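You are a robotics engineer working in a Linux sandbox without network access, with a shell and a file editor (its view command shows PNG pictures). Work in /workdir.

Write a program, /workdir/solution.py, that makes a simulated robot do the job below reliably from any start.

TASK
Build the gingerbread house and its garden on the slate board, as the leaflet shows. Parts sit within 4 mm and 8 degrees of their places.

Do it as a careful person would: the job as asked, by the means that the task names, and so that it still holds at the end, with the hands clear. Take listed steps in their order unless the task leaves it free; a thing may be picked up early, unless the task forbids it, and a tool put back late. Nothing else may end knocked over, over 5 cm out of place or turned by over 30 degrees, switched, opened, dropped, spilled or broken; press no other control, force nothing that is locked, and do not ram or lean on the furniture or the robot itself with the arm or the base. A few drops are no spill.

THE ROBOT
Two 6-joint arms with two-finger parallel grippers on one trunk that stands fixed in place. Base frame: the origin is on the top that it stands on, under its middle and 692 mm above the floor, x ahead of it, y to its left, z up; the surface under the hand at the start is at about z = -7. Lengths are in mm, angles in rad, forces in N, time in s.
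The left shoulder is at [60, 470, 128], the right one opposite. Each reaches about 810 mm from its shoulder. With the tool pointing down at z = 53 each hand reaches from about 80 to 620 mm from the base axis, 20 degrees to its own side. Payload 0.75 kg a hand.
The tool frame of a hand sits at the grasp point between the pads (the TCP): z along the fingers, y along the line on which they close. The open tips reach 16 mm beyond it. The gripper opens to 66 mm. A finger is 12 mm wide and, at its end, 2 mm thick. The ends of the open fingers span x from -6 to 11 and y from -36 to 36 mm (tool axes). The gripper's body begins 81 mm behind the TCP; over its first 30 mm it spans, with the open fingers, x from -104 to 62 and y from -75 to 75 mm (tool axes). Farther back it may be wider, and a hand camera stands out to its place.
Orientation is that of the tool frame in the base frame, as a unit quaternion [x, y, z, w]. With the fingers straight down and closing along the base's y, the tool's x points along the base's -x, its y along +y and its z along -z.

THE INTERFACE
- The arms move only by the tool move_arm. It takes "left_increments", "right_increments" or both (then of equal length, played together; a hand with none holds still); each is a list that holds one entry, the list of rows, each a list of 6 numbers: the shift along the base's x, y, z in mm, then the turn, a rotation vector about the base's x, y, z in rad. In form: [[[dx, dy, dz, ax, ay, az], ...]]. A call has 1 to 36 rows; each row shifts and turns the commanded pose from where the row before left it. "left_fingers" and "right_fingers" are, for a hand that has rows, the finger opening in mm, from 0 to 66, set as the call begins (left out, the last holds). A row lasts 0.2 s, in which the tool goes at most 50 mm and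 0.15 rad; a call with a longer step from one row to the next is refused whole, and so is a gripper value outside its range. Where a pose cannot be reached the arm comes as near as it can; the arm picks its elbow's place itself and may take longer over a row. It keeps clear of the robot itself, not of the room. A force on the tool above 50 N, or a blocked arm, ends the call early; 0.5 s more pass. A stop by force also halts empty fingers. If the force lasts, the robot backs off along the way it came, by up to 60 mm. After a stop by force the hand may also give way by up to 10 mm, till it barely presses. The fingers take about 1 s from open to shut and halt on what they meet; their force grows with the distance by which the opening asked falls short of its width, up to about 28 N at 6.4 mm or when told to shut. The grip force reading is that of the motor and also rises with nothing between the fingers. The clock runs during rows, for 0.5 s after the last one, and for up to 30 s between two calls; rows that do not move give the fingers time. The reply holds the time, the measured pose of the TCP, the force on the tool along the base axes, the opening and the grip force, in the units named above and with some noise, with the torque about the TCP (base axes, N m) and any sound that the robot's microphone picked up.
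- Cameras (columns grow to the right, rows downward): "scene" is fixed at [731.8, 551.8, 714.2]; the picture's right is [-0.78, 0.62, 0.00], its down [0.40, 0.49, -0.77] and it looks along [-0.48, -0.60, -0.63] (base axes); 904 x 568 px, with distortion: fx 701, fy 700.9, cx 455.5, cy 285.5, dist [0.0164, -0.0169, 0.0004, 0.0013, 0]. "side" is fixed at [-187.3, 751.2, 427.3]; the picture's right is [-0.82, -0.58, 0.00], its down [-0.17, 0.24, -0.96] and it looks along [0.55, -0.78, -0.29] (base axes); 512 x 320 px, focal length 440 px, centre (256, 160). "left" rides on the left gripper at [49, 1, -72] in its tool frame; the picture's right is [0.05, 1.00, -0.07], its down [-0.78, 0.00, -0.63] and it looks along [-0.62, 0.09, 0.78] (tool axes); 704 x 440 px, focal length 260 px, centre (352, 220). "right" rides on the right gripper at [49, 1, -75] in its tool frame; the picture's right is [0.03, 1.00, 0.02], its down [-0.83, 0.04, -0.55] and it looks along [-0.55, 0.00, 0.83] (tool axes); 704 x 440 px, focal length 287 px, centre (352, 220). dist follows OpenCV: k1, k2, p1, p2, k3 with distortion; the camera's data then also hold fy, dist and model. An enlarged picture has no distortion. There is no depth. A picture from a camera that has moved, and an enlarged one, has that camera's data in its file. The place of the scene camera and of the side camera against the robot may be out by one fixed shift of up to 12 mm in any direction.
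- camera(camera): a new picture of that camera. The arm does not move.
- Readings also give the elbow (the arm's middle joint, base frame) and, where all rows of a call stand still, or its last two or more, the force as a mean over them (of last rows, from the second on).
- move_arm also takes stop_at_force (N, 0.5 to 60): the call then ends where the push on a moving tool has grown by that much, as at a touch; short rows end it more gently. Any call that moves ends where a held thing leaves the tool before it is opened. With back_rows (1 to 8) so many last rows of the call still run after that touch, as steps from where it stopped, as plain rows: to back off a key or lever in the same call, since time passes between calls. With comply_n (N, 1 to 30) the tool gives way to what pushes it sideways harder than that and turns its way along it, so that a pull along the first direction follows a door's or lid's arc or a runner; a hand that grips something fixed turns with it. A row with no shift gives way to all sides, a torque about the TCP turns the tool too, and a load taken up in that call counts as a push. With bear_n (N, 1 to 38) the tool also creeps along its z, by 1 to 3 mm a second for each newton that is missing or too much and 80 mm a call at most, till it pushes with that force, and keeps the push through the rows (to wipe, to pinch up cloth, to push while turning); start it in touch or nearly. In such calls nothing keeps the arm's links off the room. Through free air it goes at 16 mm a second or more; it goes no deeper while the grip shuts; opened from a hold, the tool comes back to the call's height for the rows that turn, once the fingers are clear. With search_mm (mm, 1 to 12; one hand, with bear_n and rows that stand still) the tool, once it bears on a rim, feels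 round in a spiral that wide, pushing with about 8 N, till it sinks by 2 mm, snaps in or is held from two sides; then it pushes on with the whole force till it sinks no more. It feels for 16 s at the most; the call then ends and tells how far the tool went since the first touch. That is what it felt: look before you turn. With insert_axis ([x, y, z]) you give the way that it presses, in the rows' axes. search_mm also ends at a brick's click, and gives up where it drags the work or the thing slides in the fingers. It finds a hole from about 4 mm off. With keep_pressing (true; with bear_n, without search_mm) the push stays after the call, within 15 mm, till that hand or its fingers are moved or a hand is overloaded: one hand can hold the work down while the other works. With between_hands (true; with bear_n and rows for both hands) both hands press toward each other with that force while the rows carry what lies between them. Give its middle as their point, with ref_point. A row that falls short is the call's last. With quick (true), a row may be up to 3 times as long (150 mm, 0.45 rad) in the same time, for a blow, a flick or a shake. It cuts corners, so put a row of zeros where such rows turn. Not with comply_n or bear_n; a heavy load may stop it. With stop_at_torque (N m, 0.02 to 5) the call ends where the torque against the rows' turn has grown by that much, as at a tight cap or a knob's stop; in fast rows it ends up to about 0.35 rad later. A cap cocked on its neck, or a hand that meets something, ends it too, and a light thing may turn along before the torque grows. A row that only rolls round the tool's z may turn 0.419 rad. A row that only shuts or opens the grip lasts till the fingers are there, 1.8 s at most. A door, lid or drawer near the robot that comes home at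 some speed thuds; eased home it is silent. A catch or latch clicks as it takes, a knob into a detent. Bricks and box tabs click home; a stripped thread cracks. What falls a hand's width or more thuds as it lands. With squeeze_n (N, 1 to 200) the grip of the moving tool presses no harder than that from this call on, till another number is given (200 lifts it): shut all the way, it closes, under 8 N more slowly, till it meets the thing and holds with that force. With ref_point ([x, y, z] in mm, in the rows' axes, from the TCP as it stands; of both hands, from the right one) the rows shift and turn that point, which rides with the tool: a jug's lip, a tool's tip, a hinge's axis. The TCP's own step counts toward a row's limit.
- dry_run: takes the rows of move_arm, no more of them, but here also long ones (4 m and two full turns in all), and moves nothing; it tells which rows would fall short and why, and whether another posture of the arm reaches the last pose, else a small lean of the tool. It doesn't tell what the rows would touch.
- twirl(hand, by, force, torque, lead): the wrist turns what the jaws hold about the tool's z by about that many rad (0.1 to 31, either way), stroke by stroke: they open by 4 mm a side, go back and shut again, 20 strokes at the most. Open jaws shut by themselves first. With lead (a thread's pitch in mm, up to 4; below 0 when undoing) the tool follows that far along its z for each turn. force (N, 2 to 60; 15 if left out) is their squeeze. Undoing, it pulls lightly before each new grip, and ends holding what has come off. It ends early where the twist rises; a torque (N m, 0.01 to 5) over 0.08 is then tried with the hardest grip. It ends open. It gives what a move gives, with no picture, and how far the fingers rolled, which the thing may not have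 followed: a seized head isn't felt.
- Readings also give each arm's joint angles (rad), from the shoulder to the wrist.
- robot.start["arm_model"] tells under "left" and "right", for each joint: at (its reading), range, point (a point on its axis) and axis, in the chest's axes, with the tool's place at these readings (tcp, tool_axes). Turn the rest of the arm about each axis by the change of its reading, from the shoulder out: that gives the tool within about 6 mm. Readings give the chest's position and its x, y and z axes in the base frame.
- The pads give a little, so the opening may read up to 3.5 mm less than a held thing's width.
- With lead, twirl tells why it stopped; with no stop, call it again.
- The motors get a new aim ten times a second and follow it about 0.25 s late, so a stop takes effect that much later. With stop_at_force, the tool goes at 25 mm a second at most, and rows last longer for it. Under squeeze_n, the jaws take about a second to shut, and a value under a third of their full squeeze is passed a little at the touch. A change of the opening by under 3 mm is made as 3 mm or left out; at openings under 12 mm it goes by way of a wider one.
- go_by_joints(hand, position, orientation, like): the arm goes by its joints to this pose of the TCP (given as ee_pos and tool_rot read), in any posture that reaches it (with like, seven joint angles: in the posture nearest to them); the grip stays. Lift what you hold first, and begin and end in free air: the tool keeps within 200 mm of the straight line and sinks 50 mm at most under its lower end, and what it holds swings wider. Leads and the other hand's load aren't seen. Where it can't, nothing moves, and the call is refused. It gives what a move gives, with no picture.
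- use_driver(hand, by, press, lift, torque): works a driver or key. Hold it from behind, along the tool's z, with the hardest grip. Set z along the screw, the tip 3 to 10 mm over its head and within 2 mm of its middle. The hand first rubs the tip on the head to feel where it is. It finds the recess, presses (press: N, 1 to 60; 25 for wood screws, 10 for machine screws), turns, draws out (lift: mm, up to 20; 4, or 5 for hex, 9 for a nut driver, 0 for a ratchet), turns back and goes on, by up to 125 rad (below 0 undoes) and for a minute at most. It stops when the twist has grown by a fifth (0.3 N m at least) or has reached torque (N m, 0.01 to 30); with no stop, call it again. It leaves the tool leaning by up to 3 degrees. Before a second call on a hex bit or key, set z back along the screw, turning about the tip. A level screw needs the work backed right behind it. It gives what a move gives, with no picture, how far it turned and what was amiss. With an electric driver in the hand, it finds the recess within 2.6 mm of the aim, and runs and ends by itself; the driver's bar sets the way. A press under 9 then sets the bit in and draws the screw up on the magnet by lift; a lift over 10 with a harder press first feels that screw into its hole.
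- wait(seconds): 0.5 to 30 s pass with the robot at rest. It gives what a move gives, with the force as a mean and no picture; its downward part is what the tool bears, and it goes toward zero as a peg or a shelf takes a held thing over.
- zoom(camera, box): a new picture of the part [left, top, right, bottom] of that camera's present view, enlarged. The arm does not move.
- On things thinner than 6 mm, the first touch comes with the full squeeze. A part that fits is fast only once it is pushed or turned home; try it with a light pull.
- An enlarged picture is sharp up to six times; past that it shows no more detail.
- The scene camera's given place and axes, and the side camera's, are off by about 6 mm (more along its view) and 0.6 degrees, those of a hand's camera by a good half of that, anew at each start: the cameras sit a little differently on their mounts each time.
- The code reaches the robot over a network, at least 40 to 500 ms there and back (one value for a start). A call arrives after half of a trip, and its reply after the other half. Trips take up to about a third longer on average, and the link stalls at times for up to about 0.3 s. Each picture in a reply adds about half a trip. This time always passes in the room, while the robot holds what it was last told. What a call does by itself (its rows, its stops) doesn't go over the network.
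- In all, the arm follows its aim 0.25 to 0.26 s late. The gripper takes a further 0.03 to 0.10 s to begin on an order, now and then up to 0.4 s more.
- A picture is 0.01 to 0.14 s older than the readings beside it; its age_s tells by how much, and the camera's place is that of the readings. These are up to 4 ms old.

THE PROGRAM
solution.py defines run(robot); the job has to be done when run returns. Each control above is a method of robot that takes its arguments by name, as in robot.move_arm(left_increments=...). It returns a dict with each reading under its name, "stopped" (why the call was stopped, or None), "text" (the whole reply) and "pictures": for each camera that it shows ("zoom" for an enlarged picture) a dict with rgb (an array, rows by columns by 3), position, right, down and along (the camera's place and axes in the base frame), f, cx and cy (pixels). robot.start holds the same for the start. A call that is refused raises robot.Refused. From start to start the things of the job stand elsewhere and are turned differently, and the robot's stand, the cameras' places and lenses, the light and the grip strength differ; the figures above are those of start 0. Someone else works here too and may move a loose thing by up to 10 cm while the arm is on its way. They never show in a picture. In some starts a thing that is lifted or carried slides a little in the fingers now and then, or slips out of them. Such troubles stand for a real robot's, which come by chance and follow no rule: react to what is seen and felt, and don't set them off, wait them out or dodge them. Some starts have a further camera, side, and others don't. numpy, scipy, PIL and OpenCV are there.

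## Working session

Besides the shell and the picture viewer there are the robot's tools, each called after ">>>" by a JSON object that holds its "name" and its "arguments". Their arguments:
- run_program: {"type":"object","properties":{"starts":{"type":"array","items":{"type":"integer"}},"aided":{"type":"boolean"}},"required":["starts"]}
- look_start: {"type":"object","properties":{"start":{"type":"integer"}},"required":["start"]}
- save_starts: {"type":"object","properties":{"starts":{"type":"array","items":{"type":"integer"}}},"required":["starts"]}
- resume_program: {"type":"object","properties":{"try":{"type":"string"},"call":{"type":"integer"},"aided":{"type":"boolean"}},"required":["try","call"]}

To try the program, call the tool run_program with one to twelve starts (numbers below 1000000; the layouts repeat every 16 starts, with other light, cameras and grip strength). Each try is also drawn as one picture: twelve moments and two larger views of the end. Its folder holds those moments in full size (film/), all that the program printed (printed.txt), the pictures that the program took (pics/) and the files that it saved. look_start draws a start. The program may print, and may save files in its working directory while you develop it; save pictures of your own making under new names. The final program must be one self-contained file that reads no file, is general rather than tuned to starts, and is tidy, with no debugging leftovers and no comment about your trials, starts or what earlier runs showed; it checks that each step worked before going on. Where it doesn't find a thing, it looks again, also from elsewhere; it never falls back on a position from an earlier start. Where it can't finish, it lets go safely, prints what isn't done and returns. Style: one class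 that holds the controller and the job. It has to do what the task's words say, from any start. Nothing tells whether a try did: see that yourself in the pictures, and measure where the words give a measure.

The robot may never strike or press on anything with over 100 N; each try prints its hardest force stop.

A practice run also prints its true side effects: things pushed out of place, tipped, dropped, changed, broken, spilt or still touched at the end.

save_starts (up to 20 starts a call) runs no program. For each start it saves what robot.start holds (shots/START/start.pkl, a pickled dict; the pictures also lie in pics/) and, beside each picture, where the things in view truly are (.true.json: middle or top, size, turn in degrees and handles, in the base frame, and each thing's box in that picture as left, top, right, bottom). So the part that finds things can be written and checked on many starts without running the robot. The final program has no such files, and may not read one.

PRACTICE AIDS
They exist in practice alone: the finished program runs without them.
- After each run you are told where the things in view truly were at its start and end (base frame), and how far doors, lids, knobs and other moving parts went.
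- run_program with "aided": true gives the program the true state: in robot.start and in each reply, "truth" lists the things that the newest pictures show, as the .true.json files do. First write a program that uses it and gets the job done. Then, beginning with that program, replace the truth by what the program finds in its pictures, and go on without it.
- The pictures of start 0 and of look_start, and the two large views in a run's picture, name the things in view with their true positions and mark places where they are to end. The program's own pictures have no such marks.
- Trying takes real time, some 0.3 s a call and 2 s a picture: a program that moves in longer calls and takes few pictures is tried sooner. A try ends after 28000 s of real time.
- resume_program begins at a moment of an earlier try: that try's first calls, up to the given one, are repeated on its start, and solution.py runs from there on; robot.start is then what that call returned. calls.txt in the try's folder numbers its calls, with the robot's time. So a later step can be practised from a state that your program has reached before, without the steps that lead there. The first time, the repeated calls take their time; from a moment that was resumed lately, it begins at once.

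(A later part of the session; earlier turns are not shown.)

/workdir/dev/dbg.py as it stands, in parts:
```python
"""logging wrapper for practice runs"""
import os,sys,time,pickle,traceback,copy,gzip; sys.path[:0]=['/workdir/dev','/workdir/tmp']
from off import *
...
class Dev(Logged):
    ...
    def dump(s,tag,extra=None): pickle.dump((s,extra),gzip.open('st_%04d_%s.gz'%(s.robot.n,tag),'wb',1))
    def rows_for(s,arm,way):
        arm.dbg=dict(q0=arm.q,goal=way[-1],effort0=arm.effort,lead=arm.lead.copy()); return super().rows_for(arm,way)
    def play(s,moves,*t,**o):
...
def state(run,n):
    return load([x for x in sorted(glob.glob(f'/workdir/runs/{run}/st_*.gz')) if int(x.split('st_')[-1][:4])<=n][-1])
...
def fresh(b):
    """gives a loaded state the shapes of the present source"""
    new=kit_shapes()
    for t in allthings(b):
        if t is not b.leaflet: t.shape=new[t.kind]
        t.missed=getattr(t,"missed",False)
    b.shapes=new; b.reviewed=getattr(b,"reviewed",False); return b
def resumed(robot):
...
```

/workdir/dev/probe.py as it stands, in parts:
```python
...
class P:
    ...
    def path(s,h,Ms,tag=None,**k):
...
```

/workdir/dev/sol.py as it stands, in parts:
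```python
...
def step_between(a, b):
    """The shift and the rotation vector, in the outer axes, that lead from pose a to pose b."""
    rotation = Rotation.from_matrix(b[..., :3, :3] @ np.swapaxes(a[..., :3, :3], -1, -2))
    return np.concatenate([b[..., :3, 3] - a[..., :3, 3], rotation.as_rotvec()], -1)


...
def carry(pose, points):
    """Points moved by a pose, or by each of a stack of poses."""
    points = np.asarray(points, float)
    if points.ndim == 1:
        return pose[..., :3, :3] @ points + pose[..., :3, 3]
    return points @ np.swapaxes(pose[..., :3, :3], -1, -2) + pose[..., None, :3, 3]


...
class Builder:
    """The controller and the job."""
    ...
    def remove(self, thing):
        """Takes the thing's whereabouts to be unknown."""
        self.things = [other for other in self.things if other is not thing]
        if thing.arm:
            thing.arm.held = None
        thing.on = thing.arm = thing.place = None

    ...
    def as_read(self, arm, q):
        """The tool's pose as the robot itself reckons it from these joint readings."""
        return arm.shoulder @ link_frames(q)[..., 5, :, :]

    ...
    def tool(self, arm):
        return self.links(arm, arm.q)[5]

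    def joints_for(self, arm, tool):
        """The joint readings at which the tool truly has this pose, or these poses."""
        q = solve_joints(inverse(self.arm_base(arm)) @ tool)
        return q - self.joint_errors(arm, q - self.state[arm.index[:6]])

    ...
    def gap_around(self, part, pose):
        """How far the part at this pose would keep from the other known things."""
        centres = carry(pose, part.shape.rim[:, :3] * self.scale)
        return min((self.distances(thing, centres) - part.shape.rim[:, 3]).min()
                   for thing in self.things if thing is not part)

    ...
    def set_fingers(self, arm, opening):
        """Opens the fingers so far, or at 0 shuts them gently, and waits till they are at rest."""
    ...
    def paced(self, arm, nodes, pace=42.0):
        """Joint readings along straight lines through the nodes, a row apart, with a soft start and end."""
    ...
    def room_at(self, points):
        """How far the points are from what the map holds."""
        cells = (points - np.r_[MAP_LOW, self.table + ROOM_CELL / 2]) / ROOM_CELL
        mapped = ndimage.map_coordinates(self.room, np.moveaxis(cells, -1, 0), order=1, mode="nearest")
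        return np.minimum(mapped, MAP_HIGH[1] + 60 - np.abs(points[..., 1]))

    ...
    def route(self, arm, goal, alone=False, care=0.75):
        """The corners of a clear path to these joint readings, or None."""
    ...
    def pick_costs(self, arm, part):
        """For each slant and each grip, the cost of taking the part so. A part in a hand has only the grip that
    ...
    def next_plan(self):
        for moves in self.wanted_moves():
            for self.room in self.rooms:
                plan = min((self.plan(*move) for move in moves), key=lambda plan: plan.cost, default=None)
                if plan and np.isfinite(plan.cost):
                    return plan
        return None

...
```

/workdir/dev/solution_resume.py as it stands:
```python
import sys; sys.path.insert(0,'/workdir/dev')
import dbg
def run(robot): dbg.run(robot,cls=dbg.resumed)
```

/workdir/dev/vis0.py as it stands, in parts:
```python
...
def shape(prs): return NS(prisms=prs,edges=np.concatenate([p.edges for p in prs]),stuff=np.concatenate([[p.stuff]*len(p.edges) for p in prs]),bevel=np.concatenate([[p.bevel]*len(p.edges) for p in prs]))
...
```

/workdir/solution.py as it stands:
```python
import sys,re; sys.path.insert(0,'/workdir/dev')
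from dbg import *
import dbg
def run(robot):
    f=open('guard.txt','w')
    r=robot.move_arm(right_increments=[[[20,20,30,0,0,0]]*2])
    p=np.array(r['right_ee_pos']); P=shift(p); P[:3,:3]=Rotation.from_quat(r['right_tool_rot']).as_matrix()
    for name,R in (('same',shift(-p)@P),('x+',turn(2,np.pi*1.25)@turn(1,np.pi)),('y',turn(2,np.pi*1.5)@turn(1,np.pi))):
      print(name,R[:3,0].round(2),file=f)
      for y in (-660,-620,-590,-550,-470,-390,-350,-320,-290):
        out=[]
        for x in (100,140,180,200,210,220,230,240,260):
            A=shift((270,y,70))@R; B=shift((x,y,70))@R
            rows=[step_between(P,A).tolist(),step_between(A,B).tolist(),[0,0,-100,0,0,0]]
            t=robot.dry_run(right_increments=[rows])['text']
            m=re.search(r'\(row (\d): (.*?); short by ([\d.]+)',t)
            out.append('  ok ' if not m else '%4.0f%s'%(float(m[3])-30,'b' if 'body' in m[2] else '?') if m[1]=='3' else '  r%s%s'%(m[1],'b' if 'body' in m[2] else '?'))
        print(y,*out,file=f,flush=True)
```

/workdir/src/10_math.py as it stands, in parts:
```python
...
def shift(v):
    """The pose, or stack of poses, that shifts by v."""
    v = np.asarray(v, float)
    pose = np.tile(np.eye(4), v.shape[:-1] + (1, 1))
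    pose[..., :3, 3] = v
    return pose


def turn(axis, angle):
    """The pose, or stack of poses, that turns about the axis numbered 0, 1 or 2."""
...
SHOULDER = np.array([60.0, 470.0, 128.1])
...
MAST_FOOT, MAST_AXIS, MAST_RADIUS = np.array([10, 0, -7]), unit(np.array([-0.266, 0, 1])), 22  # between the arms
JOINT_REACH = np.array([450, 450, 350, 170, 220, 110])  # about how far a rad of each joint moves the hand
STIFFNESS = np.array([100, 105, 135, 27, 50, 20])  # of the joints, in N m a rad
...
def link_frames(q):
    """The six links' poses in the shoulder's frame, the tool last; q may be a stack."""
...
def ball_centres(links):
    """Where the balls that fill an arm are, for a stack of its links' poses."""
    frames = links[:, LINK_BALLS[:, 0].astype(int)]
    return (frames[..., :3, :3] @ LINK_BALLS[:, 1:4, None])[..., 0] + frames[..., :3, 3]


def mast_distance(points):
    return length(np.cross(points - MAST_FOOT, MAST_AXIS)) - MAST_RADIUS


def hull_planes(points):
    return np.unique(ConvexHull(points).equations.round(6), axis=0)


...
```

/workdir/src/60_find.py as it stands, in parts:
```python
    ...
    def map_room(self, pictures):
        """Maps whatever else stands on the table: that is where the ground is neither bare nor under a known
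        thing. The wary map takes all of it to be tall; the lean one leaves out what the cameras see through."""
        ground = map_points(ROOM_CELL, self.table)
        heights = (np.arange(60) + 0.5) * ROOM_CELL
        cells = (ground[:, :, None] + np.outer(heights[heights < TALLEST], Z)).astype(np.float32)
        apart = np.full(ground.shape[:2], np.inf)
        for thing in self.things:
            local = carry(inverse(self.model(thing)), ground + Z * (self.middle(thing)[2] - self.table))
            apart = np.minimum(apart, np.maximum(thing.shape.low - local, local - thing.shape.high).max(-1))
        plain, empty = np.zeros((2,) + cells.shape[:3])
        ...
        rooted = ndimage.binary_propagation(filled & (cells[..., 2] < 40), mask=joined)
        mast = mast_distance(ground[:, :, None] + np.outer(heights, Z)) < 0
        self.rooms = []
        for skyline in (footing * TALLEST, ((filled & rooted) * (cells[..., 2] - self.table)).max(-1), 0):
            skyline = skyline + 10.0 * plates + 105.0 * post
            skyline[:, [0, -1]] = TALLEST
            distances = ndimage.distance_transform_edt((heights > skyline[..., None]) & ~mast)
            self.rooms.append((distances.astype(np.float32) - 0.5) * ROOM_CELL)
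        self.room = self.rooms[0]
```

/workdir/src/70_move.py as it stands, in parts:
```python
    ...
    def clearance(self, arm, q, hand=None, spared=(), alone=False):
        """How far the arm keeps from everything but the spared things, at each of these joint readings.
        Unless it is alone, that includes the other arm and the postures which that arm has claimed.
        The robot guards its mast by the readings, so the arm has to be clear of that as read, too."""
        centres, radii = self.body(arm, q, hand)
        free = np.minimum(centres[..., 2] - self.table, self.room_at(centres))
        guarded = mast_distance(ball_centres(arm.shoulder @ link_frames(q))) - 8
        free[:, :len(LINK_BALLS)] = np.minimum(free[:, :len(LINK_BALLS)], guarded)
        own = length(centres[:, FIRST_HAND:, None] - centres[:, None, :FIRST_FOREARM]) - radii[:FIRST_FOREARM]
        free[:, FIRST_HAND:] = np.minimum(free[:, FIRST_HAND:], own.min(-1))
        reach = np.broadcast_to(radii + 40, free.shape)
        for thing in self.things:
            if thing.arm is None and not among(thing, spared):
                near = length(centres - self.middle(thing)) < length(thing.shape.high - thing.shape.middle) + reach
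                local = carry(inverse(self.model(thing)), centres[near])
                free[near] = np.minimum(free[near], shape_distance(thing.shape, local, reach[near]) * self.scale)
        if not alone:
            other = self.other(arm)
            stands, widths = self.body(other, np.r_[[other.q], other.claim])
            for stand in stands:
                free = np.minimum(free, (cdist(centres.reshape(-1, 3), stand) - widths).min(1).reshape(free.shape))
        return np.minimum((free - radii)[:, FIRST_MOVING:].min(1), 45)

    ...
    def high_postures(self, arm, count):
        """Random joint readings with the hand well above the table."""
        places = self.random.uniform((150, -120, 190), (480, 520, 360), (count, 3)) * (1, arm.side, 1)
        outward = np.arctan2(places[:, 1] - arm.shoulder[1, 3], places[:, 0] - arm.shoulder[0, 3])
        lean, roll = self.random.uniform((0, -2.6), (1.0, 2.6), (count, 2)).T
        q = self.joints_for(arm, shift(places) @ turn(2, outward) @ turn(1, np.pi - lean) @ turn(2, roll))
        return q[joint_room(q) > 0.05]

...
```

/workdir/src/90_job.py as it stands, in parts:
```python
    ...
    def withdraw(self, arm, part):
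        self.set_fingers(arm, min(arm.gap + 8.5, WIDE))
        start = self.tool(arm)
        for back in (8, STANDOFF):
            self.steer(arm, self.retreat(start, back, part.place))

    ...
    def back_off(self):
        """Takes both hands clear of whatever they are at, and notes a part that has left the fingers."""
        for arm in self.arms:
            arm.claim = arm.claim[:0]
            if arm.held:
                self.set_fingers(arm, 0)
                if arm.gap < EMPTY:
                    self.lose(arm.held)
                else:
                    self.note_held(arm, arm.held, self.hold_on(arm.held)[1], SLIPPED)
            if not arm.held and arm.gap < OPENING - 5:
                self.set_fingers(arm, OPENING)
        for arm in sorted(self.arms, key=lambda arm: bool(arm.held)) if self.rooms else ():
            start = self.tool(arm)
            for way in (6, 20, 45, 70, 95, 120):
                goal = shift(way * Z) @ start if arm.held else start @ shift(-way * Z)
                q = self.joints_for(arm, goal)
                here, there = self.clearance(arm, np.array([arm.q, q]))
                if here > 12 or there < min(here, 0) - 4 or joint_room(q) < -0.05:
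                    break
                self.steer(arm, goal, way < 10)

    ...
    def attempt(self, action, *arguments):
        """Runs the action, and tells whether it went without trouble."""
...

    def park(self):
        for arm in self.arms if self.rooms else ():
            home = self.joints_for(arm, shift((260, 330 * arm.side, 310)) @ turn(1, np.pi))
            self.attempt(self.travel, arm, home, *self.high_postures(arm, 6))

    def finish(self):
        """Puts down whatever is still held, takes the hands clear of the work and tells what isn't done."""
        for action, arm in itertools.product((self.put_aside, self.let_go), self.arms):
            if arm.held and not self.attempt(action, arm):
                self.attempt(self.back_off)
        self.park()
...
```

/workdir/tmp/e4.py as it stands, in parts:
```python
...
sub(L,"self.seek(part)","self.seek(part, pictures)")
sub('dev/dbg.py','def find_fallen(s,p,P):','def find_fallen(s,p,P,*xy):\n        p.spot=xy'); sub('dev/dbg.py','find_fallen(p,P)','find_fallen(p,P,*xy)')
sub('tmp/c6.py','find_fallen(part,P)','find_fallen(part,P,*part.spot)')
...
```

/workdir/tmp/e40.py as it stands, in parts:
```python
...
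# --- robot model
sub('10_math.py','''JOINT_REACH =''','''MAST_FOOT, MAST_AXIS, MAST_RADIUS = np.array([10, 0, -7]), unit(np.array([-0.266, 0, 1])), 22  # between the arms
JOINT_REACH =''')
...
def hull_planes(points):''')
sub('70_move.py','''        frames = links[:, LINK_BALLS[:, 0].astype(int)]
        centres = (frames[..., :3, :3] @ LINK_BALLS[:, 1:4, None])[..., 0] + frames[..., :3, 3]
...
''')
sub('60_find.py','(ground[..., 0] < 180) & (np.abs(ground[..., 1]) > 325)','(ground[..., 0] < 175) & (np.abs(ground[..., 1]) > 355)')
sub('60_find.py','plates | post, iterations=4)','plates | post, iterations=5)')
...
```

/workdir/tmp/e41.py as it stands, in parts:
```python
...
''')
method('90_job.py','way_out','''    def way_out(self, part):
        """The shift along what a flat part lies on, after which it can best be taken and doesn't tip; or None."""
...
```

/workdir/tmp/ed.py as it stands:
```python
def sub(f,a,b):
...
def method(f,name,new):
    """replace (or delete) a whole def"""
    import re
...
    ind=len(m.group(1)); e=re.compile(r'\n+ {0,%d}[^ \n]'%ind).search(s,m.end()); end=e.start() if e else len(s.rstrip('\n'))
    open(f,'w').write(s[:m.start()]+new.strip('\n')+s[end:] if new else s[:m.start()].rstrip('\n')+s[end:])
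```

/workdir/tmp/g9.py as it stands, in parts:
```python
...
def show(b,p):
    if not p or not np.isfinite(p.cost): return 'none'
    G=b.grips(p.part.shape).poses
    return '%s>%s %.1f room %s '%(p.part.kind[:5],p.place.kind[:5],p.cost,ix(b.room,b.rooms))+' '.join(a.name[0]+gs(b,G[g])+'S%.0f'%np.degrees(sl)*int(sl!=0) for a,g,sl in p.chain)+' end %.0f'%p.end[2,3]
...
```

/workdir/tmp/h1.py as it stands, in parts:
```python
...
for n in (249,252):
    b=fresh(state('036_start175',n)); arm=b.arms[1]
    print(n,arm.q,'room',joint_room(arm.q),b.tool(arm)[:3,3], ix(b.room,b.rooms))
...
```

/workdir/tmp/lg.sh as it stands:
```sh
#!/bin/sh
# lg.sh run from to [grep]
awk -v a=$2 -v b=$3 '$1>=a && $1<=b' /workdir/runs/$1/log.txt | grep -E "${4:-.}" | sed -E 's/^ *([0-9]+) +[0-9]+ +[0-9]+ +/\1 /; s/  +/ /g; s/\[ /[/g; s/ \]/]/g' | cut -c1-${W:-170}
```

```bash
cd /workdir && cat tmp/ed.py && cat > tmp/e70.py <<'E'
from ed import *
sub('10_math.py','''JOINT_REACH = np''','''BASE_RADIUS, BASE_TOP = 96, 76  # of the drum under each shoulder
JOINT_REACH = np''')
sub('10_math.py','''def hull_planes(''','''def base_distance(points):
    aside = np.hypot(points[..., 0] - SHOULDER[0], np.abs(points[..., 1]) - SHOULDER[1]) - BASE_RADIUS
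    return np.hypot(np.maximum(aside, 0), np.maximum(points[..., 2] - BASE_TOP, 0))


def hull_planes(''')
sub('70_move.py','''        The robot guards its mast by the readings, so the arm has to be clear of that as read, too."""''','''        The robot guards its body by the readings, so the arm has to be clear of that as read, too."""''')
sub('70_move.py','''        guarded = mast_distance(ball_centres(arm.shoulder @ link_frames(q))) - 8
''','''        as_read = ball_centres(arm.shoulder @ link_frames(q))
        guarded = np.minimum(mast_distance(as_read), base_distance(as_read)) - 8
''')
sub('60_find.py','''        self.room = self.rooms[0]
''','''        self.rooms.insert(2, np.minimum(self.rooms[1] + 20, self.rooms[2]))
        self.room = self.rooms[0]
''')
sub('60_find.py','''        thing. The wary map takes all of it to be tall; the lean one leaves out what the cameras see through."""''','''        thing. The first map takes all of it to be tall, the second leaves out what the cameras see through, the
        third also its margins, and the last holds only the robot's own stand."""''')
method('90_job.py','park','''    def park(self):
        """Takes the hands up and away, by the wariest map that leaves them a way."""
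        room = self.room
        for arm in self.arms:
            home = self.joints_for(arm, shift((260, 330 * arm.side, 310)) @ turn(1, np.pi))
            for self.room in self.rooms:
                if self.attempt(self.travel, arm, home, *self.high_postures(arm, 6)):
                    break
        self.room = room
''')
sub('90_job.py','''            start = self.tool(arm)
            for way in (6, 20, 45, 70, 95, 120):''','''            start, least = self.tool(arm), min(self.clearance(arm, arm.q[None])[0], 0) - 4
            for way in (6, 20, 45, 70, 95, 120):''')
sub('90_job.py','''there < min(here, 0) - 4 or''','''there < least or''')
E
cd tmp && python3 e70.py && cd .. && ./build.sh && cat tmp/g9.py | head -70
```

```text
def sub(f,a,b):
    f='/workdir/'+('' if '/' in f else 'src/')+f; s=open(f).read(); assert s.count(a)>=1,(f,a[:80]); open(f,'w').write(s.replace(a,b,1))
def method(f,name,new):
    """replace (or delete) a whole def"""
    import re
    f='/workdir/'+('' if '/' in f else 'src/')+f; s=open(f).read(); m=re.search(r'^( *)def '+name+r'\(',s,re.M); assert m,name
    ind=len(m.group(1)); e=re.compile(r'\n+ {0,%d}[^ \n]'%ind).search(s,m.end()); end=e.start() if e else len(s.rstrip('\n'))
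    open(f,'w').write(s[:m.start()]+new.strip('\n')+s[end:] if new else s[:m.start()].rstrip('\n')+s[end:])
import sys; sys.path[:0]=['/workdir/dev']
from dbg import *
np.set_printoptions(precision=0,suppress=True,linewidth=200)
def show(b,p):
    if not p or not np.isfinite(p.cost): return 'none'
    G=b.grips(p.part.shape).poses
    return '%s>%s %.1f room %s '%(p.part.kind[:5],p.place.kind[:5],p.cost,ix(b.room,b.rooms))+' '.join(a.name[0]+gs(b,G[g])+'S%.0f'%np.degrees(sl)*int(sl!=0) for a,g,sl in p.chain)+' end %.0f'%p.end[2,3]
if __name__=='__main__':
  for run,n in 0*(('033_start173',273),('033_start173',344),('033_start177',696)):
    b=fresh(state(run,n)); t=time.time(); print(run,n,show(b,b.next_plan()),'%.0fs'%(time.time()-t))
  #b,P=resurvey('033_start181',700); fresh(b); b.survey(); print('181',show(b,b.next_plan()))
  L=[]
  for f in sorted(glob.glob('tmp/fallen*.gz')):
    b=pickle.load(gzip.open(f)); p=b.parts[b.extra]
    if p.kind=='roof panel': L.append((f,b,p))
  b=state('033_start175',698); L.append(('175',b,[p for p in b.parts if p.kind=='roof panel' and not p.on][0]))
  for f,b,p in L:
    fresh(b); b.room=b.rooms[1]; t=time.time()
    best=lambda:min((b.plan(pl,p) for pl in b.places if pl.kind==p.kind),key=lambda p:p.cost)
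    s=show(b,best()); t1=time.time(); way=b.way_out(p); t2=time.time()
    if way is not None: b.put(p,shift(way)@b.pose(p),FALLEN,pivot=p.pivot)
    print(f,s,'| way',way,show(b,best()),'%.0f %.0fs'%(t1-t,t2-t1),flush=True)
```

```bash
cd /workdir && python3 - <<'E'
import sys; sys.path[:0]=['/workdir/tmp']
from ed import *
sub('dev/dbg.py','''    b.shapes=new;''','''    if len(b.rooms)==3: b.rooms.insert(2,np.minimum(b.rooms[1]+20,b.rooms[2]))
    b.shapes=new;''')
E
cat > tmp/h2.py <<'E'
import sys; sys.path[:0]=['/workdir/dev','/workdir/tmp']
from g9 import *
b=fresh(state('036_start175',202)); print(show(b,b.next_plan()))
b=fresh(state('036_start175',252)); arm=b.arms[1]
home = b.joints_for(arm, shift((260, 330 * arm.side, 310)) @ turn(1, np.pi))
for b.room in b.rooms: print([b.route(arm,home) is not None for _ in range(2)])
b=fresh(state('036_start175',202)); c=b.candy; b.room=b.rooms[3]
for t in b.racks+[b.rest,b.leaflet]: b.remove(t)
for y in range(-640,1,60):
    row=[]
    for x in (-20,40,100,160,200,240,280,400,560,620):
        n=k=0
        for a in (0,.8,1.57,2.4):
            P=shift((x,y,b.table))@turn(2,a); pts=carry(P,c.shape.rim[:,:3])
            if b.room_at(pts).min()<6 or b.gap_around(c,P)<3: continue
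            b.put(c,P,LYING); n+=1; k+=np.isfinite(min(b.pick_costs(arm,c).min() for arm in b.arms))
        row.append('%d/%d'%(k,n))
    print(y,*row,flush=True)
E
python3 tmp/h2.py; grep -n "MAP_LOW\s*,\|MAP_HIGH =" src/*.py | head -3
```

```text
candy>candy 7.4 room 2 r30,10/0 l-15,10/-60f end 6
[False, False]
[False, False]
[True, True]
[True, True]
-640 0/0 0/0 0/0 0/0 0/0 0/0 0/0 0/0 0/0 0/0
-580 0/0 0/0 0/0 0/0 0/0 1/2 2/3 2/3 2/3 2/3
-520 0/0 0/0 0/0 0/0 0/1 3/3 4/4 4/4 4/4 4/4
-460 0/0 0/0 0/0 0/0 0/1 3/3 4/4 4/4 4/4 4/4
-400 0/0 0/0 0/0 0/0 1/1 3/3 4/4 4/4 4/4 4/4
-340 1/1 0/1 0/1 1/1 3/3 4/4 4/4 4/4 4/4 4/4
-280 4/4 4/4 4/4 4/4 4/4 4/4 4/4 4/4 4/4 4/4
-220 4/4 4/4 4/4 4/4 4/4 4/4 4/4 4/4 4/4 4/4
-160 4/4 4/4 4/4 4/4 4/4 4/4 4/4 4/4 4/4 2/4
-100 1/2 3/3 4/4 2/2 2/2 1/1 1/1 1/1 3/4 1/4
-40 0/0 0/0 3/3 0/0 0/0 0/0 0/0 0/0 1/4 0/4
src/30_image.py:108:MAP_LOW, MAP_HIGH = np.array([-60.0, -640.0]), np.array([760.0, 640.0])  # the part of the table that is searched
src/30_image.py:113:    xs, ys = (np.arange(low, high, cell) for low, high in zip(MAP_LOW, MAP_HIGH))
src/70_move.py:127:        cells = (points - np.r_[MAP_LOW, self.table + ROOM_CELL / 2]) / ROOM_CELL
```

```bash
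cd /workdir && cp dev/solution_resume.py solution.py; sed -n 890,899p runs/036_start175/calls.txt; for a in "177 696" "181 686" "173 273"; do set -- $a; echo $a; sed -n $(($2-4)),$(($2+1))p runs/033_start$1/calls.txt; sh tmp/lg.sh 033_start$1 $(($2-1)) $(($2+1)) 'PLAN|TOLD'; done
```

```text
890 1115.4 s zoom
891 1118.3 s move_arm
892 1118.5 s zoom
893 1118.7 s zoom
894 1120.8 s move_arm
895 1120.9 s zoom
896 1121.2 s zoom
897 1121.6 s zoom
898 1137.5 s move_arm
899 1137.6 s zoom
177 696
692 738.4 s zoom
693 739.5 s move_arm
694 740.3 s move_arm
695 741.3 s move_arm
696 742.7 s move_arm
697 746.1 s move_arm
696 TOLD Trouble: no candy stick can be got at
181 686
682 740.9 s zoom
683 743.2 s move_arm
684 743.3 s zoom
685 749.6 s move_arm
686 749.7 s zoom
687 755.1 s move_arm
686 TOLD Trouble: the candy stick is not where it was
173 273
269 361.7 s move_arm
270 361.9 s zoom
271 362.1 s zoom
272 362.4 s zoom
273 362.7 s zoom
274 371.1 s move_arm
273 PLAN upper tree half -> upper 2.1 room 0 r-14,43/-30 end 0 0
```

>>> {"name": "resume_program", "arguments": {"try": "036_start175", "call": 894, "aided": true}}

```text
start 175: the program ran to its end; ended at 1304 s after 85 calls; force stops 0; side effects: none; picture: runs/040_start175/film.png
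truly, at the start (base frame, mm): slate board middle [318.0, 66.0, 0.0], turned -6.0 degrees; gingerbread side wall middle [403.0, 369.0, 46.0], turned 106.0 degrees; gingerbread side wall middle [445.0, 381.0, 46.0], turned 106.0 degrees; gingerbread gable middle [488.0, 393.0, 74.0], turned 106.0 degrees; gingerbread gable middle [530.0, 405.0, 74.0], turned 106.0 degrees; gingerbread lower tree half middle [379.0, -215.0, 48.0], turned -84.0 degrees; gingerbread lower tree half middle [339.0, -220.0, 48.0], turned -84.0 degrees; gingerbread upper tree half middle [298.0, -224.0, 48.0], turned -84.0 degrees; gingerbread upper tree half middle [257.0, -229.0, 48.0], turned -84.0 degrees; gingerbread fence middle [135.0, -243.0, 25.0], turned 96.0 degrees; gingerbread fence middle [176.0, -238.0, 25.0], turned 96.0 degrees; gingerbread toadstool middle [217.0, -233.0, 29.0], turned 97.0 degrees; gingerbread roof panel middle [318.0, 345.0, 50.0], turned 106.0 degrees; gingerbread roof panel middle [361.0, 357.0, 50.0], turned 106.0 degrees; candy stick middle [250.0, -454.0, -3.0], turned 31.0 degrees; narrow biscuit rack middle [257.0, -229.0, 5.0], turned -84.0 degrees
truly, at the end (base frame, mm): slate board middle [318.0, 66.0, 0.0], turned -6.0 degrees; gingerbread side wall middle [371.0, 102.0, 42.0], turned -96.0 degrees; gingerbread side wall middle [273.0, 113.0, 42.0], turned 84.0 degrees; gingerbread gable middle [328.0, 160.0, 70.0], turned 174.0 degrees; gingerbread gable middle [317.0, 55.0, 70.0], turned 174.0 degrees; gingerbread lower tree half middle [201.0, 25.0, 44.0], turned 174.0 degrees; gingerbread lower tree half middle [425.0, 2.0, 44.0], turned 174.0 degrees; gingerbread upper tree half middle [425.0, 3.0, 44.0], turned -96.0 degrees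; gingerbread upper tree half middle [201.0, 26.0, 44.0], turned -96.0 degrees; gingerbread fence middle [376.0, -50.0, 21.0], turned 174.0 degrees; gingerbread fence middle [238.0, -36.0, 21.0], turned 174.0 degrees; gingerbread toadstool middle [270.0, 8.0, 25.0], turned 174.0 degrees; gingerbread roof panel middle [288.0, 110.0, 109.0], turned -96.0 degrees; gingerbread roof panel middle [357.0, 103.0, 109.0], turned 84.0 degrees; candy stick middle [241.0, -523.0, -3.0], turned 36.0 degrees; stick rest middle [224.0, -368.0, 5.0], turned 92.0 degrees
17 an arm was stopped: stopped in row 5 (right hand): the held 
50 an arm was stopped: out of reach
55 no clear way for the right arm
76 the fingers missed the candy stick
80 no clear way for the right arm
80 no clear way for the right arm
85 no clear way for the right arm
KeyError('too many troubles')
real 173 cpu 63 open 1
```

>>> {"name": "resume_program", "arguments": {"try": "033_start177", "call": 696, "aided": true}}

```text
start 177: the program ran to its end; ended at 918 s after 115 calls; force stops 0; side effects: none; picture: runs/041_start177/film.png
truly, at the start (base frame, mm): slate board middle [323.0, 74.0, 3.0], turned -96.0 degrees; gingerbread side wall middle [269.0, 426.0, 49.0], turned 109.0 degrees; gingerbread side wall middle [312.0, 440.0, 49.0], turned 109.0 degrees; gingerbread gable middle [439.0, 483.0, 78.0], turned 109.0 degrees; gingerbread gable middle [482.0, 497.0, 78.0], turned 109.0 degrees; gingerbread lower tree half middle [304.0, -214.0, 51.0], turned 94.0 degrees; gingerbread lower tree half middle [387.0, -208.0, 51.0], turned -86.0 degrees; gingerbread upper tree half middle [346.0, -211.0, 51.0], turned -86.0 degrees; gingerbread upper tree half middle [429.0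, -205.0, 51.0], turned 94.0 degrees; gingerbread fence middle [179.0, -223.0, 28.0], turned 94.0 degrees; gingerbread fence middle [221.0, -220.0, 28.0], turned 94.0 degrees; gingerbread toadstool middle [262.0, -217.0, 32.0], turned 94.0 degrees; gingerbread roof panel middle [354.0, 454.0, 53.0], turned 109.0 degrees; gingerbread roof panel middle [397.0, 468.0, 53.0], turned 109.0 degrees; candy stick middle [358.0, -346.0, -1.0], turned 20.0 degrees; narrow biscuit rack middle [304.0, -214.0, 7.0], turned -86.0 degrees
truly, at the end (base frame, mm): slate board middle [323.0, 75.0, 3.0], turned -96.0 degrees; gingerbread side wall middle [370.0, 120.0, 45.0], turned -6.0 degrees; gingerbread side wall middle [360.0, 21.0, 45.0], turned -6.0 degrees; gingerbread gable middle [311.0, 76.0, 74.0], turned 84.0 degrees; gingerbread gable middle [419.0, 65.0, 74.0], turned -96.0 degrees; gingerbread lower tree half middle [257.0, -34.0, 47.0], turned 84.0 degrees; gingerbread lower tree half middle [281.0, 194.0, 47.0], turned -96.0 degrees; gingerbread upper tree half middle [281.0, 194.0, 47.0], turned -6.0 degrees; gingerbread upper tree half middle [257.0, -34.0, 47.0], turned -5.0 degrees; gingerbread fence middle [218.0, 156.0, 24.0], turned 84.0 degrees; gingerbread fence middle [203.0, 16.0, 24.0], turned 84.0 degrees; gingerbread toadstool middle [263.0, 126.0, 28.0], turned 83.0 degrees; gingerbread roof panel middle [368.0, 106.0, 114.0], turned 174.0 degrees; gingerbread roof panel middle [359.0, 35.0, 114.0], turned 174.0 degrees; candy stick middle [366.0, 70.0, 152.0], turned -6.0 degrees; stick rest middle [340.0, -295.0, 5.0], turned -84.0 degrees
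46 an arm came down on something
115 All parts are in their places.
real 184 cpu 23 open 0
```

>>> {"name": "resume_program", "arguments": {"try": "033_start181", "call": 685, "aided": true}}

```text
start 181: the program ran to its end; ended at 1107 s after 213 calls; force stops 0; side effects: none; picture: runs/042_start181/film.png
truly, at the start (base frame, mm): slate board middle [301.0, -78.0, 4.0], turned -73.0 degrees; gingerbread side wall middle [129.0, 252.0, 48.0], turned 80.0 degrees; gingerbread side wall middle [170.0, 245.0, 48.0], turned 80.0 degrees; gingerbread gable middle [294.0, 223.0, 74.0], turned 80.0 degrees; gingerbread gable middle [335.0, 216.0, 74.0], turned 80.0 degrees; gingerbread lower tree half middle [350.0, -330.0, 50.0], turned 95.0 degrees; gingerbread lower tree half middle [466.0, -319.0, 50.0], turned -85.0 degrees; gingerbread upper tree half middle [428.0, -323.0, 50.0], turned 95.0 degrees; gingerbread upper tree half middle [389.0, -326.0, 50.0], turned -85.0 degrees; gingerbread fence middle [234.0, -340.0, 28.0], turned 95.0 degrees; gingerbread fence middle [273.0, -337.0, 28.0], turned 95.0 degrees; gingerbread toadstool middle [311.0, -316.0, 32.0], turned 95.0 degrees; gingerbread roof panel middle [211.0, 238.0, 52.0], turned 80.0 degrees; gingerbread roof panel middle [252.0, 231.0, 52.0], turned 80.0 degrees; candy stick middle [127.0, -272.0, 1.0], turned -8.0 degrees; narrow biscuit rack middle [350.0, -330.0, 9.0], turned -85.0 degrees
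truly, at the end (base frame, mm): slate board middle [301.0, -78.0, 4.0], turned -73.0 degrees; gingerbread side wall middle [324.0, -22.0, 44.0], turned 17.0 degrees; gingerbread side wall middle [351.0, -111.0, 44.0], turned 17.0 degrees; gingerbread gable middle [386.0, -51.0, 71.0], turned 107.0 degrees; gingerbread gable middle [289.0, -81.0, 71.0], turned 107.0 degrees; gingerbread lower tree half middle [284.0, -196.0, 46.0], turned 107.0 degrees; gingerbread lower tree half middle [221.0, 9.0, 46.0], turned 107.0 degrees; gingerbread upper tree half middle [284.0, -196.0, 46.0], turned 18.0 degrees; gingerbread upper tree half middle [221.0, 9.0, 46.0], turned 17.0 degrees; gingerbread fence middle [181.0, -45.0, 24.0], turned 107.0 degrees; gingerbread fence middle [220.0, -172.0, 24.0], turned 107.0 degrees; gingerbread toadstool middle [231.0, -57.0, 28.0], turned -72.0 degrees; gingerbread roof panel middle [327.0, -35.0, 108.0], turned 17.0 degrees; gingerbread roof panel middle [347.0, -98.0, 108.0], turned -163.0 degrees; candy stick middle [39.0, -330.0, 1.0], turned -5.0 degrees; hob cream bottle middle [381.0, -458.0, 110.0], turned 82.0 degrees
29 no candy stick could be got at
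58 no candy stick could be got at
89 no candy stick could be got at
120 no candy stick could be got at
151 no candy stick could be got at
182 no candy stick could be got at
213 no candy stick could be got at
KeyError('too many troubles')
real 375 cpu 107 open 1
```

```bash
cd /workdir; sh tmp/lg.sh 040_start175 0 90 | cut -c1-150; sh tmp/lg.sh 041_start177 30 52 | cut -c1-150
```

```text
0 RESUMED /workdir/runs/036_start175/log.txt 202
0 PLAN candy stick -> candy 7.4 room 2 r30,10/0 l-15,10/-60f end 6 0
1 travel right 13 gap 66.0 q [0.81 -0.11 2.49 -0.56 1.42 -2.97]
2 fuse ri87 | ca:146/0.88/0.6
3 set_fingers right 1 gap 23.8
4 travel right 31 gap 23.8 q [-0.3 -0.36 2.56 0.07 0.93 -1.04]
5 fuse ri81 | ca:90/0.82/0.2
6 grasp r [-0.3 -0.9 -10.1] left [0.2 -0. 0.4 -0.3 0.1 -0.3] P -0.4
7 grasp r [0.2 0. -19.6] left [0.5 -0.2 0.4 -0.1 -0.2 -0.4] P 0.1
8 settle r [0.5 -0.2 -3.6] left [0.5 -0.3 1.2 0.2 0.2 0.] P -0.2
9 pressure_after r [0.5 -0.3 -2.3] left [0.9 -0.5 1.6 -0. -0.4 0.5] P 0.1
10 pressure_after r [0.9 -0.5 0.1] left [-0.9 -0.4 0.6 -0.1 0.3 0.4] P -10.5
11 pressure_after r [-0.9 -0.4 -0.9] left [0. -0.4 0.6 -0.1 -0. 0.3] P 0.5
12 pressure_after r [0. -0.4 -0.9] left [-0.5 -0.2 0.8 -0.1 0.1 0.3] P 0.4
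13 set_fingers right 1 gap 11.2
14 set_fingers right 1 gap 11.2
15 grasp r [0. 0. 6.] left [0.5 -0.3 1.9 -0.1 -0.5 0.3] P -11.6
16 grasp r [0.5 -0.3 32.1] left [1.4 0.2 2. -0. -0.2 0.5] P -11.1
17 HALT t: 1153.1
17 GRIP candy stick travel (11.2, 14.7) (0.0, 19.0) z 152
17 travel right 22 gap 0.0 q [-0.27 -0.55 2.3 0.04 1.36 -0.97]
17 TOLD Trouble: an arm was stopped: stopped in row 5 (right hand): the held thing left the tool; the commanded pose is now the measured one
18 set_fingers right 1 gap 18.2
19 back_off r [-0. 0. 6.] left [-0.1 -0.6 0.2 0.1 -0. -0.1] P -13.0
20 travel left 24 gap 65.7 q [-0.88 0.04 1.26 0.07 1.82 -0.83]
21 travel right 12 gap 18.2 q [0.84 0.05 1.23 -0. 1.88 0.78]
22 set_fingers right 1 gap 65.7
25 overview left 16 gap 65.7 q [-0.85 -0.49 1.82 -0.35 1.43 -2.63]
25 overview right 15 gap 65.7 q [0.94 -0.52 1.84 0.23 1.37 2.68]
28 overview left 7 gap 65.7 q [-0.55 -0.29 1.63 -0.42 1.57 -1.66]
28 overview right 8 gap 65.7 q [0.56 -0.25 1.59 0.4 1.62 1.62]
31 overview left 12 gap 65.7 q [-0.35 -0.39 1.7 0.11 1.35 -0.34]
31 overview right 12 gap 65.7 q [0.34 -0.38 1.69 -0.11 1.36 0.32]
34 overview left 8 gap 65.7 q [-1.16 -0.07 1.39 0.43 1.51 -1.01]
34 overview right 8 gap 65.7 q [1.17 -0.03 1.34 -0.46 1.58 0.98]
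37 overview left 8 gap 65.7 q [-1.12 -0.03 1.36 0.01 2.08 -0.84]
37 overview right 7 gap 65.7 q [1.16 -0.02 1.36 -0.07 2.09 0.94]
40 overview left 11 gap 65.7 q [-0.88 0.17 1.1 0.16 2.06 0.69]
40 overview right 12 gap 65.7 q [0.83 0.17 1.1 -0.04 2.05 -0.68]
43 overview left 12 gap 65.7 q [-0.88 -0.14 1.47 0.21 1.48 1.88]
43 overview right 11 gap 65.7 q [0.99 -0.14 1.51 -0.43 1.48 -1.7]
46 overview left 7 gap 65.7 q [-0.75 -0.57 1.92 0.36 1.26 2.5]
46 overview right 6 gap 65.7 q [0.87 -0.53 1.9 -0.55 1.37 -2.28]
49 SURVEY leaflet [32. 101.8] rest True candy [239.1 -525.8 -4.8] {'scene': np.True_, 'side': np.True_}
49 PLAN candy stick -> candy 7.6 room 0 r-15,9/0f l30,9/60 end 6 0
50 HALT t: 1209.5
50 travel right 19 gap 65.7 q [0.93 -0.17 2.53 -0.52 1.42 0.33]
50 TOLD Trouble: an arm was stopped: out of reach
51 travel left 26 gap 65.7 q [-0.65 -0.36 1.66 0.08 1.83 -0.68]
52 travel right 10 gap 65.7 q [0.62 -0.35 1.65 0.04 1.82 0.6]
52 PLAN candy stick -> candy 7.8 room 0 r-15,9/0f l30,9/60 end 6 0
53 travel right 10 gap 65.7 q [0.66 -0.2 2.47 -0.45 1.33 1.71]
54 fuse ri92 | ca:144/0.93/0.9
55 set_fingers right 1 gap 23.8
55 TOLD Trouble: no clear way for the right arm
56 travel left 3 gap 65.7 q [-0.64 -0.35 1.65 0.05 1.84 -0.68]
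57 travel right 10 gap 23.8 q [0.63 -0.35 1.65 0.02 1.83 0.61]
57 PLAN candy stick -> candy 7.8 room 0 r-30,10/10f l30,10/60 end 6 0
58 travel right 12 gap 23.8 q [0.85 -0.1 2.49 -0.53 1.35 2.1]
59 set_fingers right 1 gap 65.7
60 fuse ri91 | ca:145/0.92/0.3
61 set_fingers right 1 gap 24.4
62 travel right 21 gap 24.4 q [-0.28 -0.36 2.58 -0.12 1.01 2.28]
63 fuse ri84 | ca:92/0.86/0.2
64 grasp r [-0.9 -1.1 -9.8] left [1.4 -1.1 0.4 -0. 0.3 0.3] P 1.1
65 grasp r [-1.3 -3.2 -19.3] left [-0.4 -0.9 -1. -0.2 0.2 0.2] P 1.2
66 settle r [-1. -1.3 -4.9] left [0.4 -0.2 0.8 -0.1 0.1 0.1] P 0.2
67 pressure_after r [-0.1 -0.6 -2.7] left [-0. -0.1 -0.3 0.1 0. 0.2] P 0.6
68 pressure_after r [-0.3 -0.3 -1.7] left [-0.1 -0.2 -0.3 0.1 -0. 0.1] P 0.8
69 pressure_after r [-0.3 -0.3 -1.7] left [-0.3 -0.3 -1.7 0.1 -0. 0.1] P 0.7
70 pressure_after r [-0.5 -0.5 -3.2] left [-0.5 -0.5 -3.2 0.1 -0. 0.1] P 0.6
71 pressure_after r [-0.5 -0.5 -3.2] left [-0.5 -0.5 -3.2 0.1 -0. 0.1] P 0.0
72 grasp r [0.1 0.1 1.] left [1. -0.4 -3. -0.3 -0.5 0.4] P -13.3
73 set_fingers right 1 gap 0.0
74 set_fingers right 1 gap 7.9
75 withdraw r [1.1 0.8 7.9] left [-0.6 -0.7 -2.2 -0.1 -0.3 0.1] P -14.1
76 withdraw r [4. 2.8 31.3] left [-0.8 -0.7 -1.3 0.1 -0. 0.1] P -11.5
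76 TOLD Trouble: the fingers missed the candy stick
77 set_fingers right 1 gap 18.2
78 back_off r [0.8 0.6 5.9] left [-0.1 0.4 -0.9 0. -0. 0.1] P -12.9
79 back_off r [1.9 1.8 12.9] left [0.3 -0.5 -0.4 0. -0.1 0.] P -13.1
80 travel left 3 gap 65.7 q [-0.63 -0.34 1.65 0.05 1.84 -0.67]
80 TOLD Trouble: no clear way for the right arm
80 TOLD Trouble: no clear way for the right arm
81 travel right 22 gap 18.2 q [0.61 -0.34 1.63 0.02 1.85 0.59]
81 PLAN candy stick -> candy 8.0 room 0 r0,10/-10f l30,10/60 end 6 0
82 travel right 8 gap 18.2 q [0.7 -0.34 2.43 -0.37 1.44 1.13]
83 set_fingers right 1 gap 66.0
84 fuse ri90 | ca:144/0.91/0.1
85 set_fingers right 1 gap 24.4
85 TOLD Trouble: no clear way for the right arm
85 Traceback (most recent call last):
30 travel left 11 gap 65.5 q [-0.99 -0.16 1.54 0.45 1.44 1.78]
31 travel right 10 gap 11.4 q [0.96 -0.13 1.48 -0.38 1.51 -1.77]
34 travel left 6 gap 65.5 q [-0.8 -0.58 1.93 0.43 1.27 2.4]
35 travel right 6 gap 11.4 q [0.81 -0.59 1.96 -0.46 1.24 -2.41]
38 SURVEY leaflet [25. 113.7] rest False candy [324.1 -326.8 341.4] {'scene': np.True_, 'side': np.True_}
38 PLAN candy stick -> candy 6.1 room 0 r15,10/-20 l50,10/60 end 6 0
39 travel right 21 gap 11.4 q [1.33 -0.11 1.97 -0.29 0.66 0.42]
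40 travel left 17 gap 65.5 q [-1.61 -0.01 2.38 2.51 0.94 1.35]
41 fuse le37 | ca*:100/0.30/0.0
42 travel left 7 gap 65.5 q [-1.75 0.02 2.08 1.72 0.87 2.51]
43 JUMP candy stick * [-6.9 -0.1 -15.1 -0.1 -23.2 0.3]
43 fuse le80 | ca*:119/0.81/24.7
44 set_fingers left 1 gap 24.0
46 HALT t: 832.6
46 travel left 53 gap 24.0 q [-1.17 0.38 1.03 -0.22 1.52 -2.22]
46 TOLD Trouble: an arm came down on something
47 set_fingers right 1 gap 11.4
48 back_off l [0.8 2. 5.6] left [1.1 -1. -0.2 -0.4 -0.1 0.3] P -8.6
49 back_off l [3. 3.6 12.9] left [2. -0. -0.8 -0.4 0.1 0.7] P -8.7
50 back_off l [5.3 8.2 22.5] left [-0. 0.1 -0. 0.1 -0. 0.1] P -9.2
50 PLAN candy stick -> candy 5.6 room 0 r30,10/0 l-15,10/-60f end 6 0
51 make_way left 6 gap 24.0 q [-1.03 0.53 0.77 0.04 1.27 -1.85]
52 travel right 24 gap 11.4 q [1.41 0.31 1.39 -0.31 0.97 -2.58]
```

View /workdir/runs/042_start181/film.png

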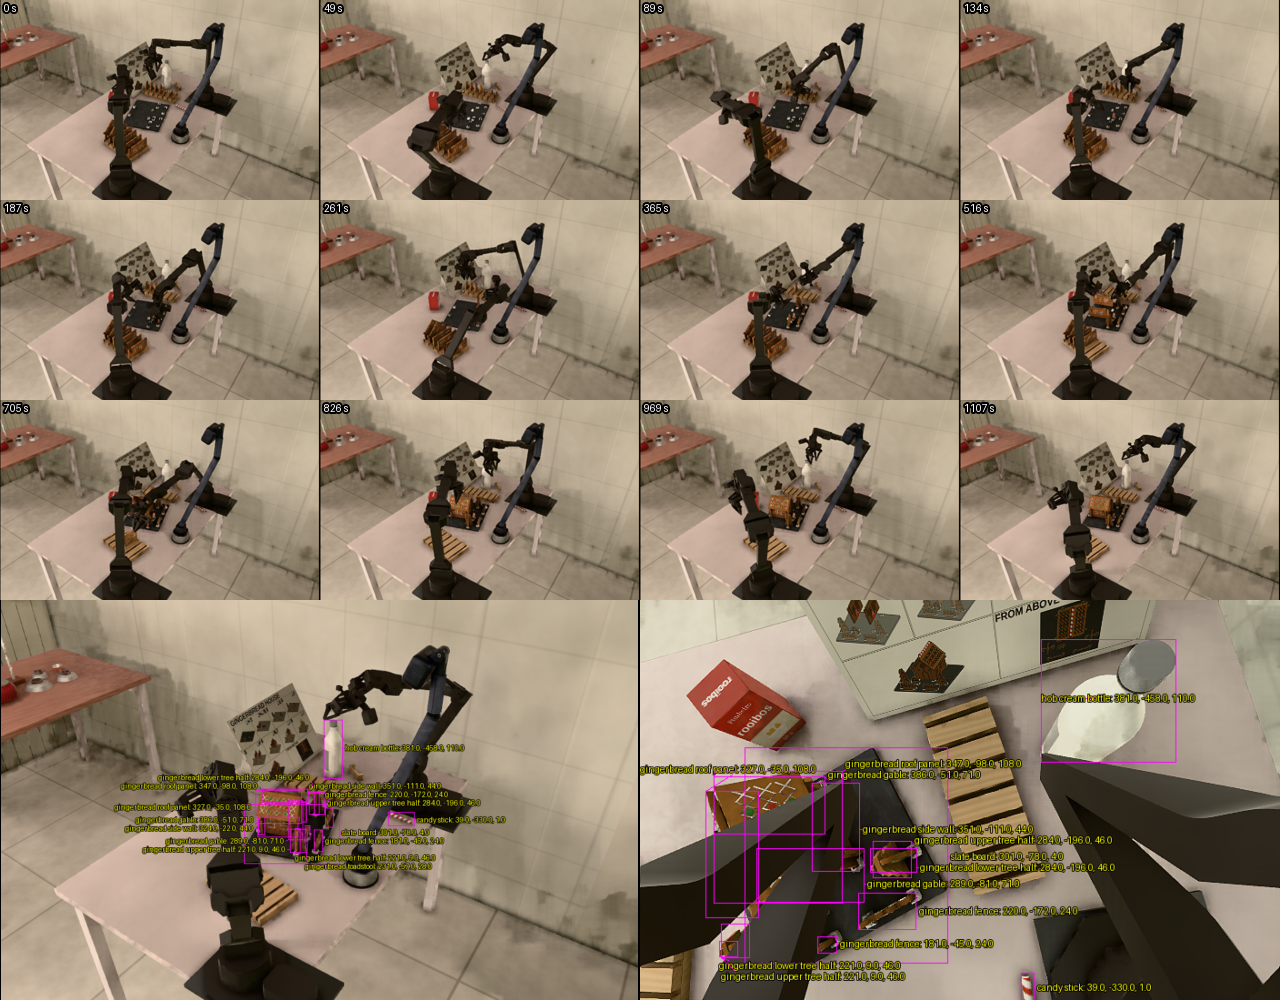

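```bash
cd /workdir && cat > dev/probe_guard.py <<'E'
import sys,re; sys.path.insert(0,'/workdir/dev')
from dbg import *
def run(robot):
    b=Builder(robot); rng=np.random.default_rng(1); out=[]
    L,R=b.arms
    b.play([(L,b.rows_for(L,b.paced(L,[np.array([0,-.2,1.5,0,1.6,0])]))),(R,b.rows_for(R,b.paced(R,[np.array([0.3,-.1,1.7,0,1.2,0])])))])
    for gap,count in((66,250),(24,450)):
        b.set_fingers(R,gap); k=0
        while k<count:
            q=rng.uniform((-.6,-.6,1.9,-1.6,.3,-2.9),(1.7,.6,2.84,1.6,2.1,2.9))
            c=ball_centres(R.shoulder@link_frames(q[None]))[0]
            d=(base_distance(c)-LINK_BALLS[:,4])[FIRST_HAND:].min(); own=(cdist(c[FIRST_HAND:],c[:FIRST_FOREARM])-LINK_BALLS[:FIRST_FOREARM,4]-LINK_BALLS[FIRST_HAND:,4:]).min()
            if not -50<min(d,own)<-10 or b.as_read(R,q)[2,3]<-10: continue
            safe=q-(0,0,.55,0,0,0); k+=1
            way=np.r_[np.linspace(R.q,safe,13)[1:],np.linspace(safe,q,25)[1:]]
            poses=np.r_[[R.command],b.as_read(R,way)]
            t=robot.dry_run(right_increments=[step_between(poses[:-1],poses[1:]).tolist()])['text']
            out.append((gap,way,t))
    pickle.dump(out,open('guard.pkl','wb'))
E
cp dev/probe_guard.py solution.py
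```

```text
(no output)
```

>>> {"name": "run_program", "arguments": {"starts": [175], "aided": true}}

```text
start 175: the program ran to its end; ended at 112 s after 702 calls; force stops 0; side effects: none; picture: runs/043_start175/film.png
truly, at the start (base frame, mm): slate board middle [318.0, 66.0, 0.0], turned -6.0 degrees; gingerbread side wall middle [403.0, 369.0, 46.0], turned 106.0 degrees; gingerbread side wall middle [445.0, 381.0, 46.0], turned 106.0 degrees; gingerbread gable middle [488.0, 393.0, 74.0], turned 106.0 degrees; gingerbread gable middle [530.0, 405.0, 74.0], turned 106.0 degrees; gingerbread lower tree half middle [379.0, -215.0, 48.0], turned -84.0 degrees; gingerbread lower tree half middle [339.0, -220.0, 48.0], turned -84.0 degrees; gingerbread upper tree half middle [298.0, -224.0, 48.0], turned -84.0 degrees; gingerbread upper tree half middle [257.0, -229.0, 48.0], turned -84.0 degrees; gingerbread fence middle [135.0, -243.0, 25.0], turned 96.0 degrees; gingerbread fence middle [176.0, -238.0, 25.0], turned 96.0 degrees; gingerbread toadstool middle [217.0, -233.0, 29.0], turned 97.0 degrees; gingerbread roof panel middle [318.0, 345.0, 50.0], turned 106.0 degrees; gingerbread roof panel middle [361.0, 357.0, 50.0], turned 106.0 degrees; candy stick middle [250.0, -454.0, -3.0], turned 31.0 degrees; narrow biscuit rack middle [257.0, -229.0, 5.0], turned -84.0 degrees
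truly, at the end (base frame, mm): slate board middle [318.0, 66.0, 0.0], turned -6.0 degrees; gingerbread side wall middle [403.0, 369.0, 46.0], turned 106.0 degrees; gingerbread side wall middle [445.0, 381.0, 46.0], turned 106.0 degrees; gingerbread gable middle [488.0, 393.0, 74.0], turned 106.0 degrees; gingerbread gable middle [530.0, 405.0, 74.0], turned 106.0 degrees; gingerbread lower tree half middle [379.0, -215.0, 48.0], turned -84.0 degrees; gingerbread lower tree half middle [339.0, -220.0, 48.0], turned -84.0 degrees; gingerbread upper tree half middle [298.0, -224.0, 48.0], turned -84.0 degrees; gingerbread upper tree half middle [257.0, -229.0, 48.0], turned -84.0 degrees; gingerbread fence middle [135.0, -243.0, 25.0], turned 96.0 degrees; gingerbread fence middle [176.0, -238.0, 25.0], turned 96.0 degrees; gingerbread toadstool middle [217.0, -233.0, 29.0], turned 97.0 degrees; gingerbread roof panel middle [318.0, 345.0, 50.0], turned 106.0 degrees; gingerbread roof panel middle [361.0, 357.0, 50.0], turned 106.0 degrees; candy stick middle [250.0, -454.0, -3.0], turned 31.0 degrees; leaflet middle [573.0, -409.0, 116.0], turned -82.0 degrees
```

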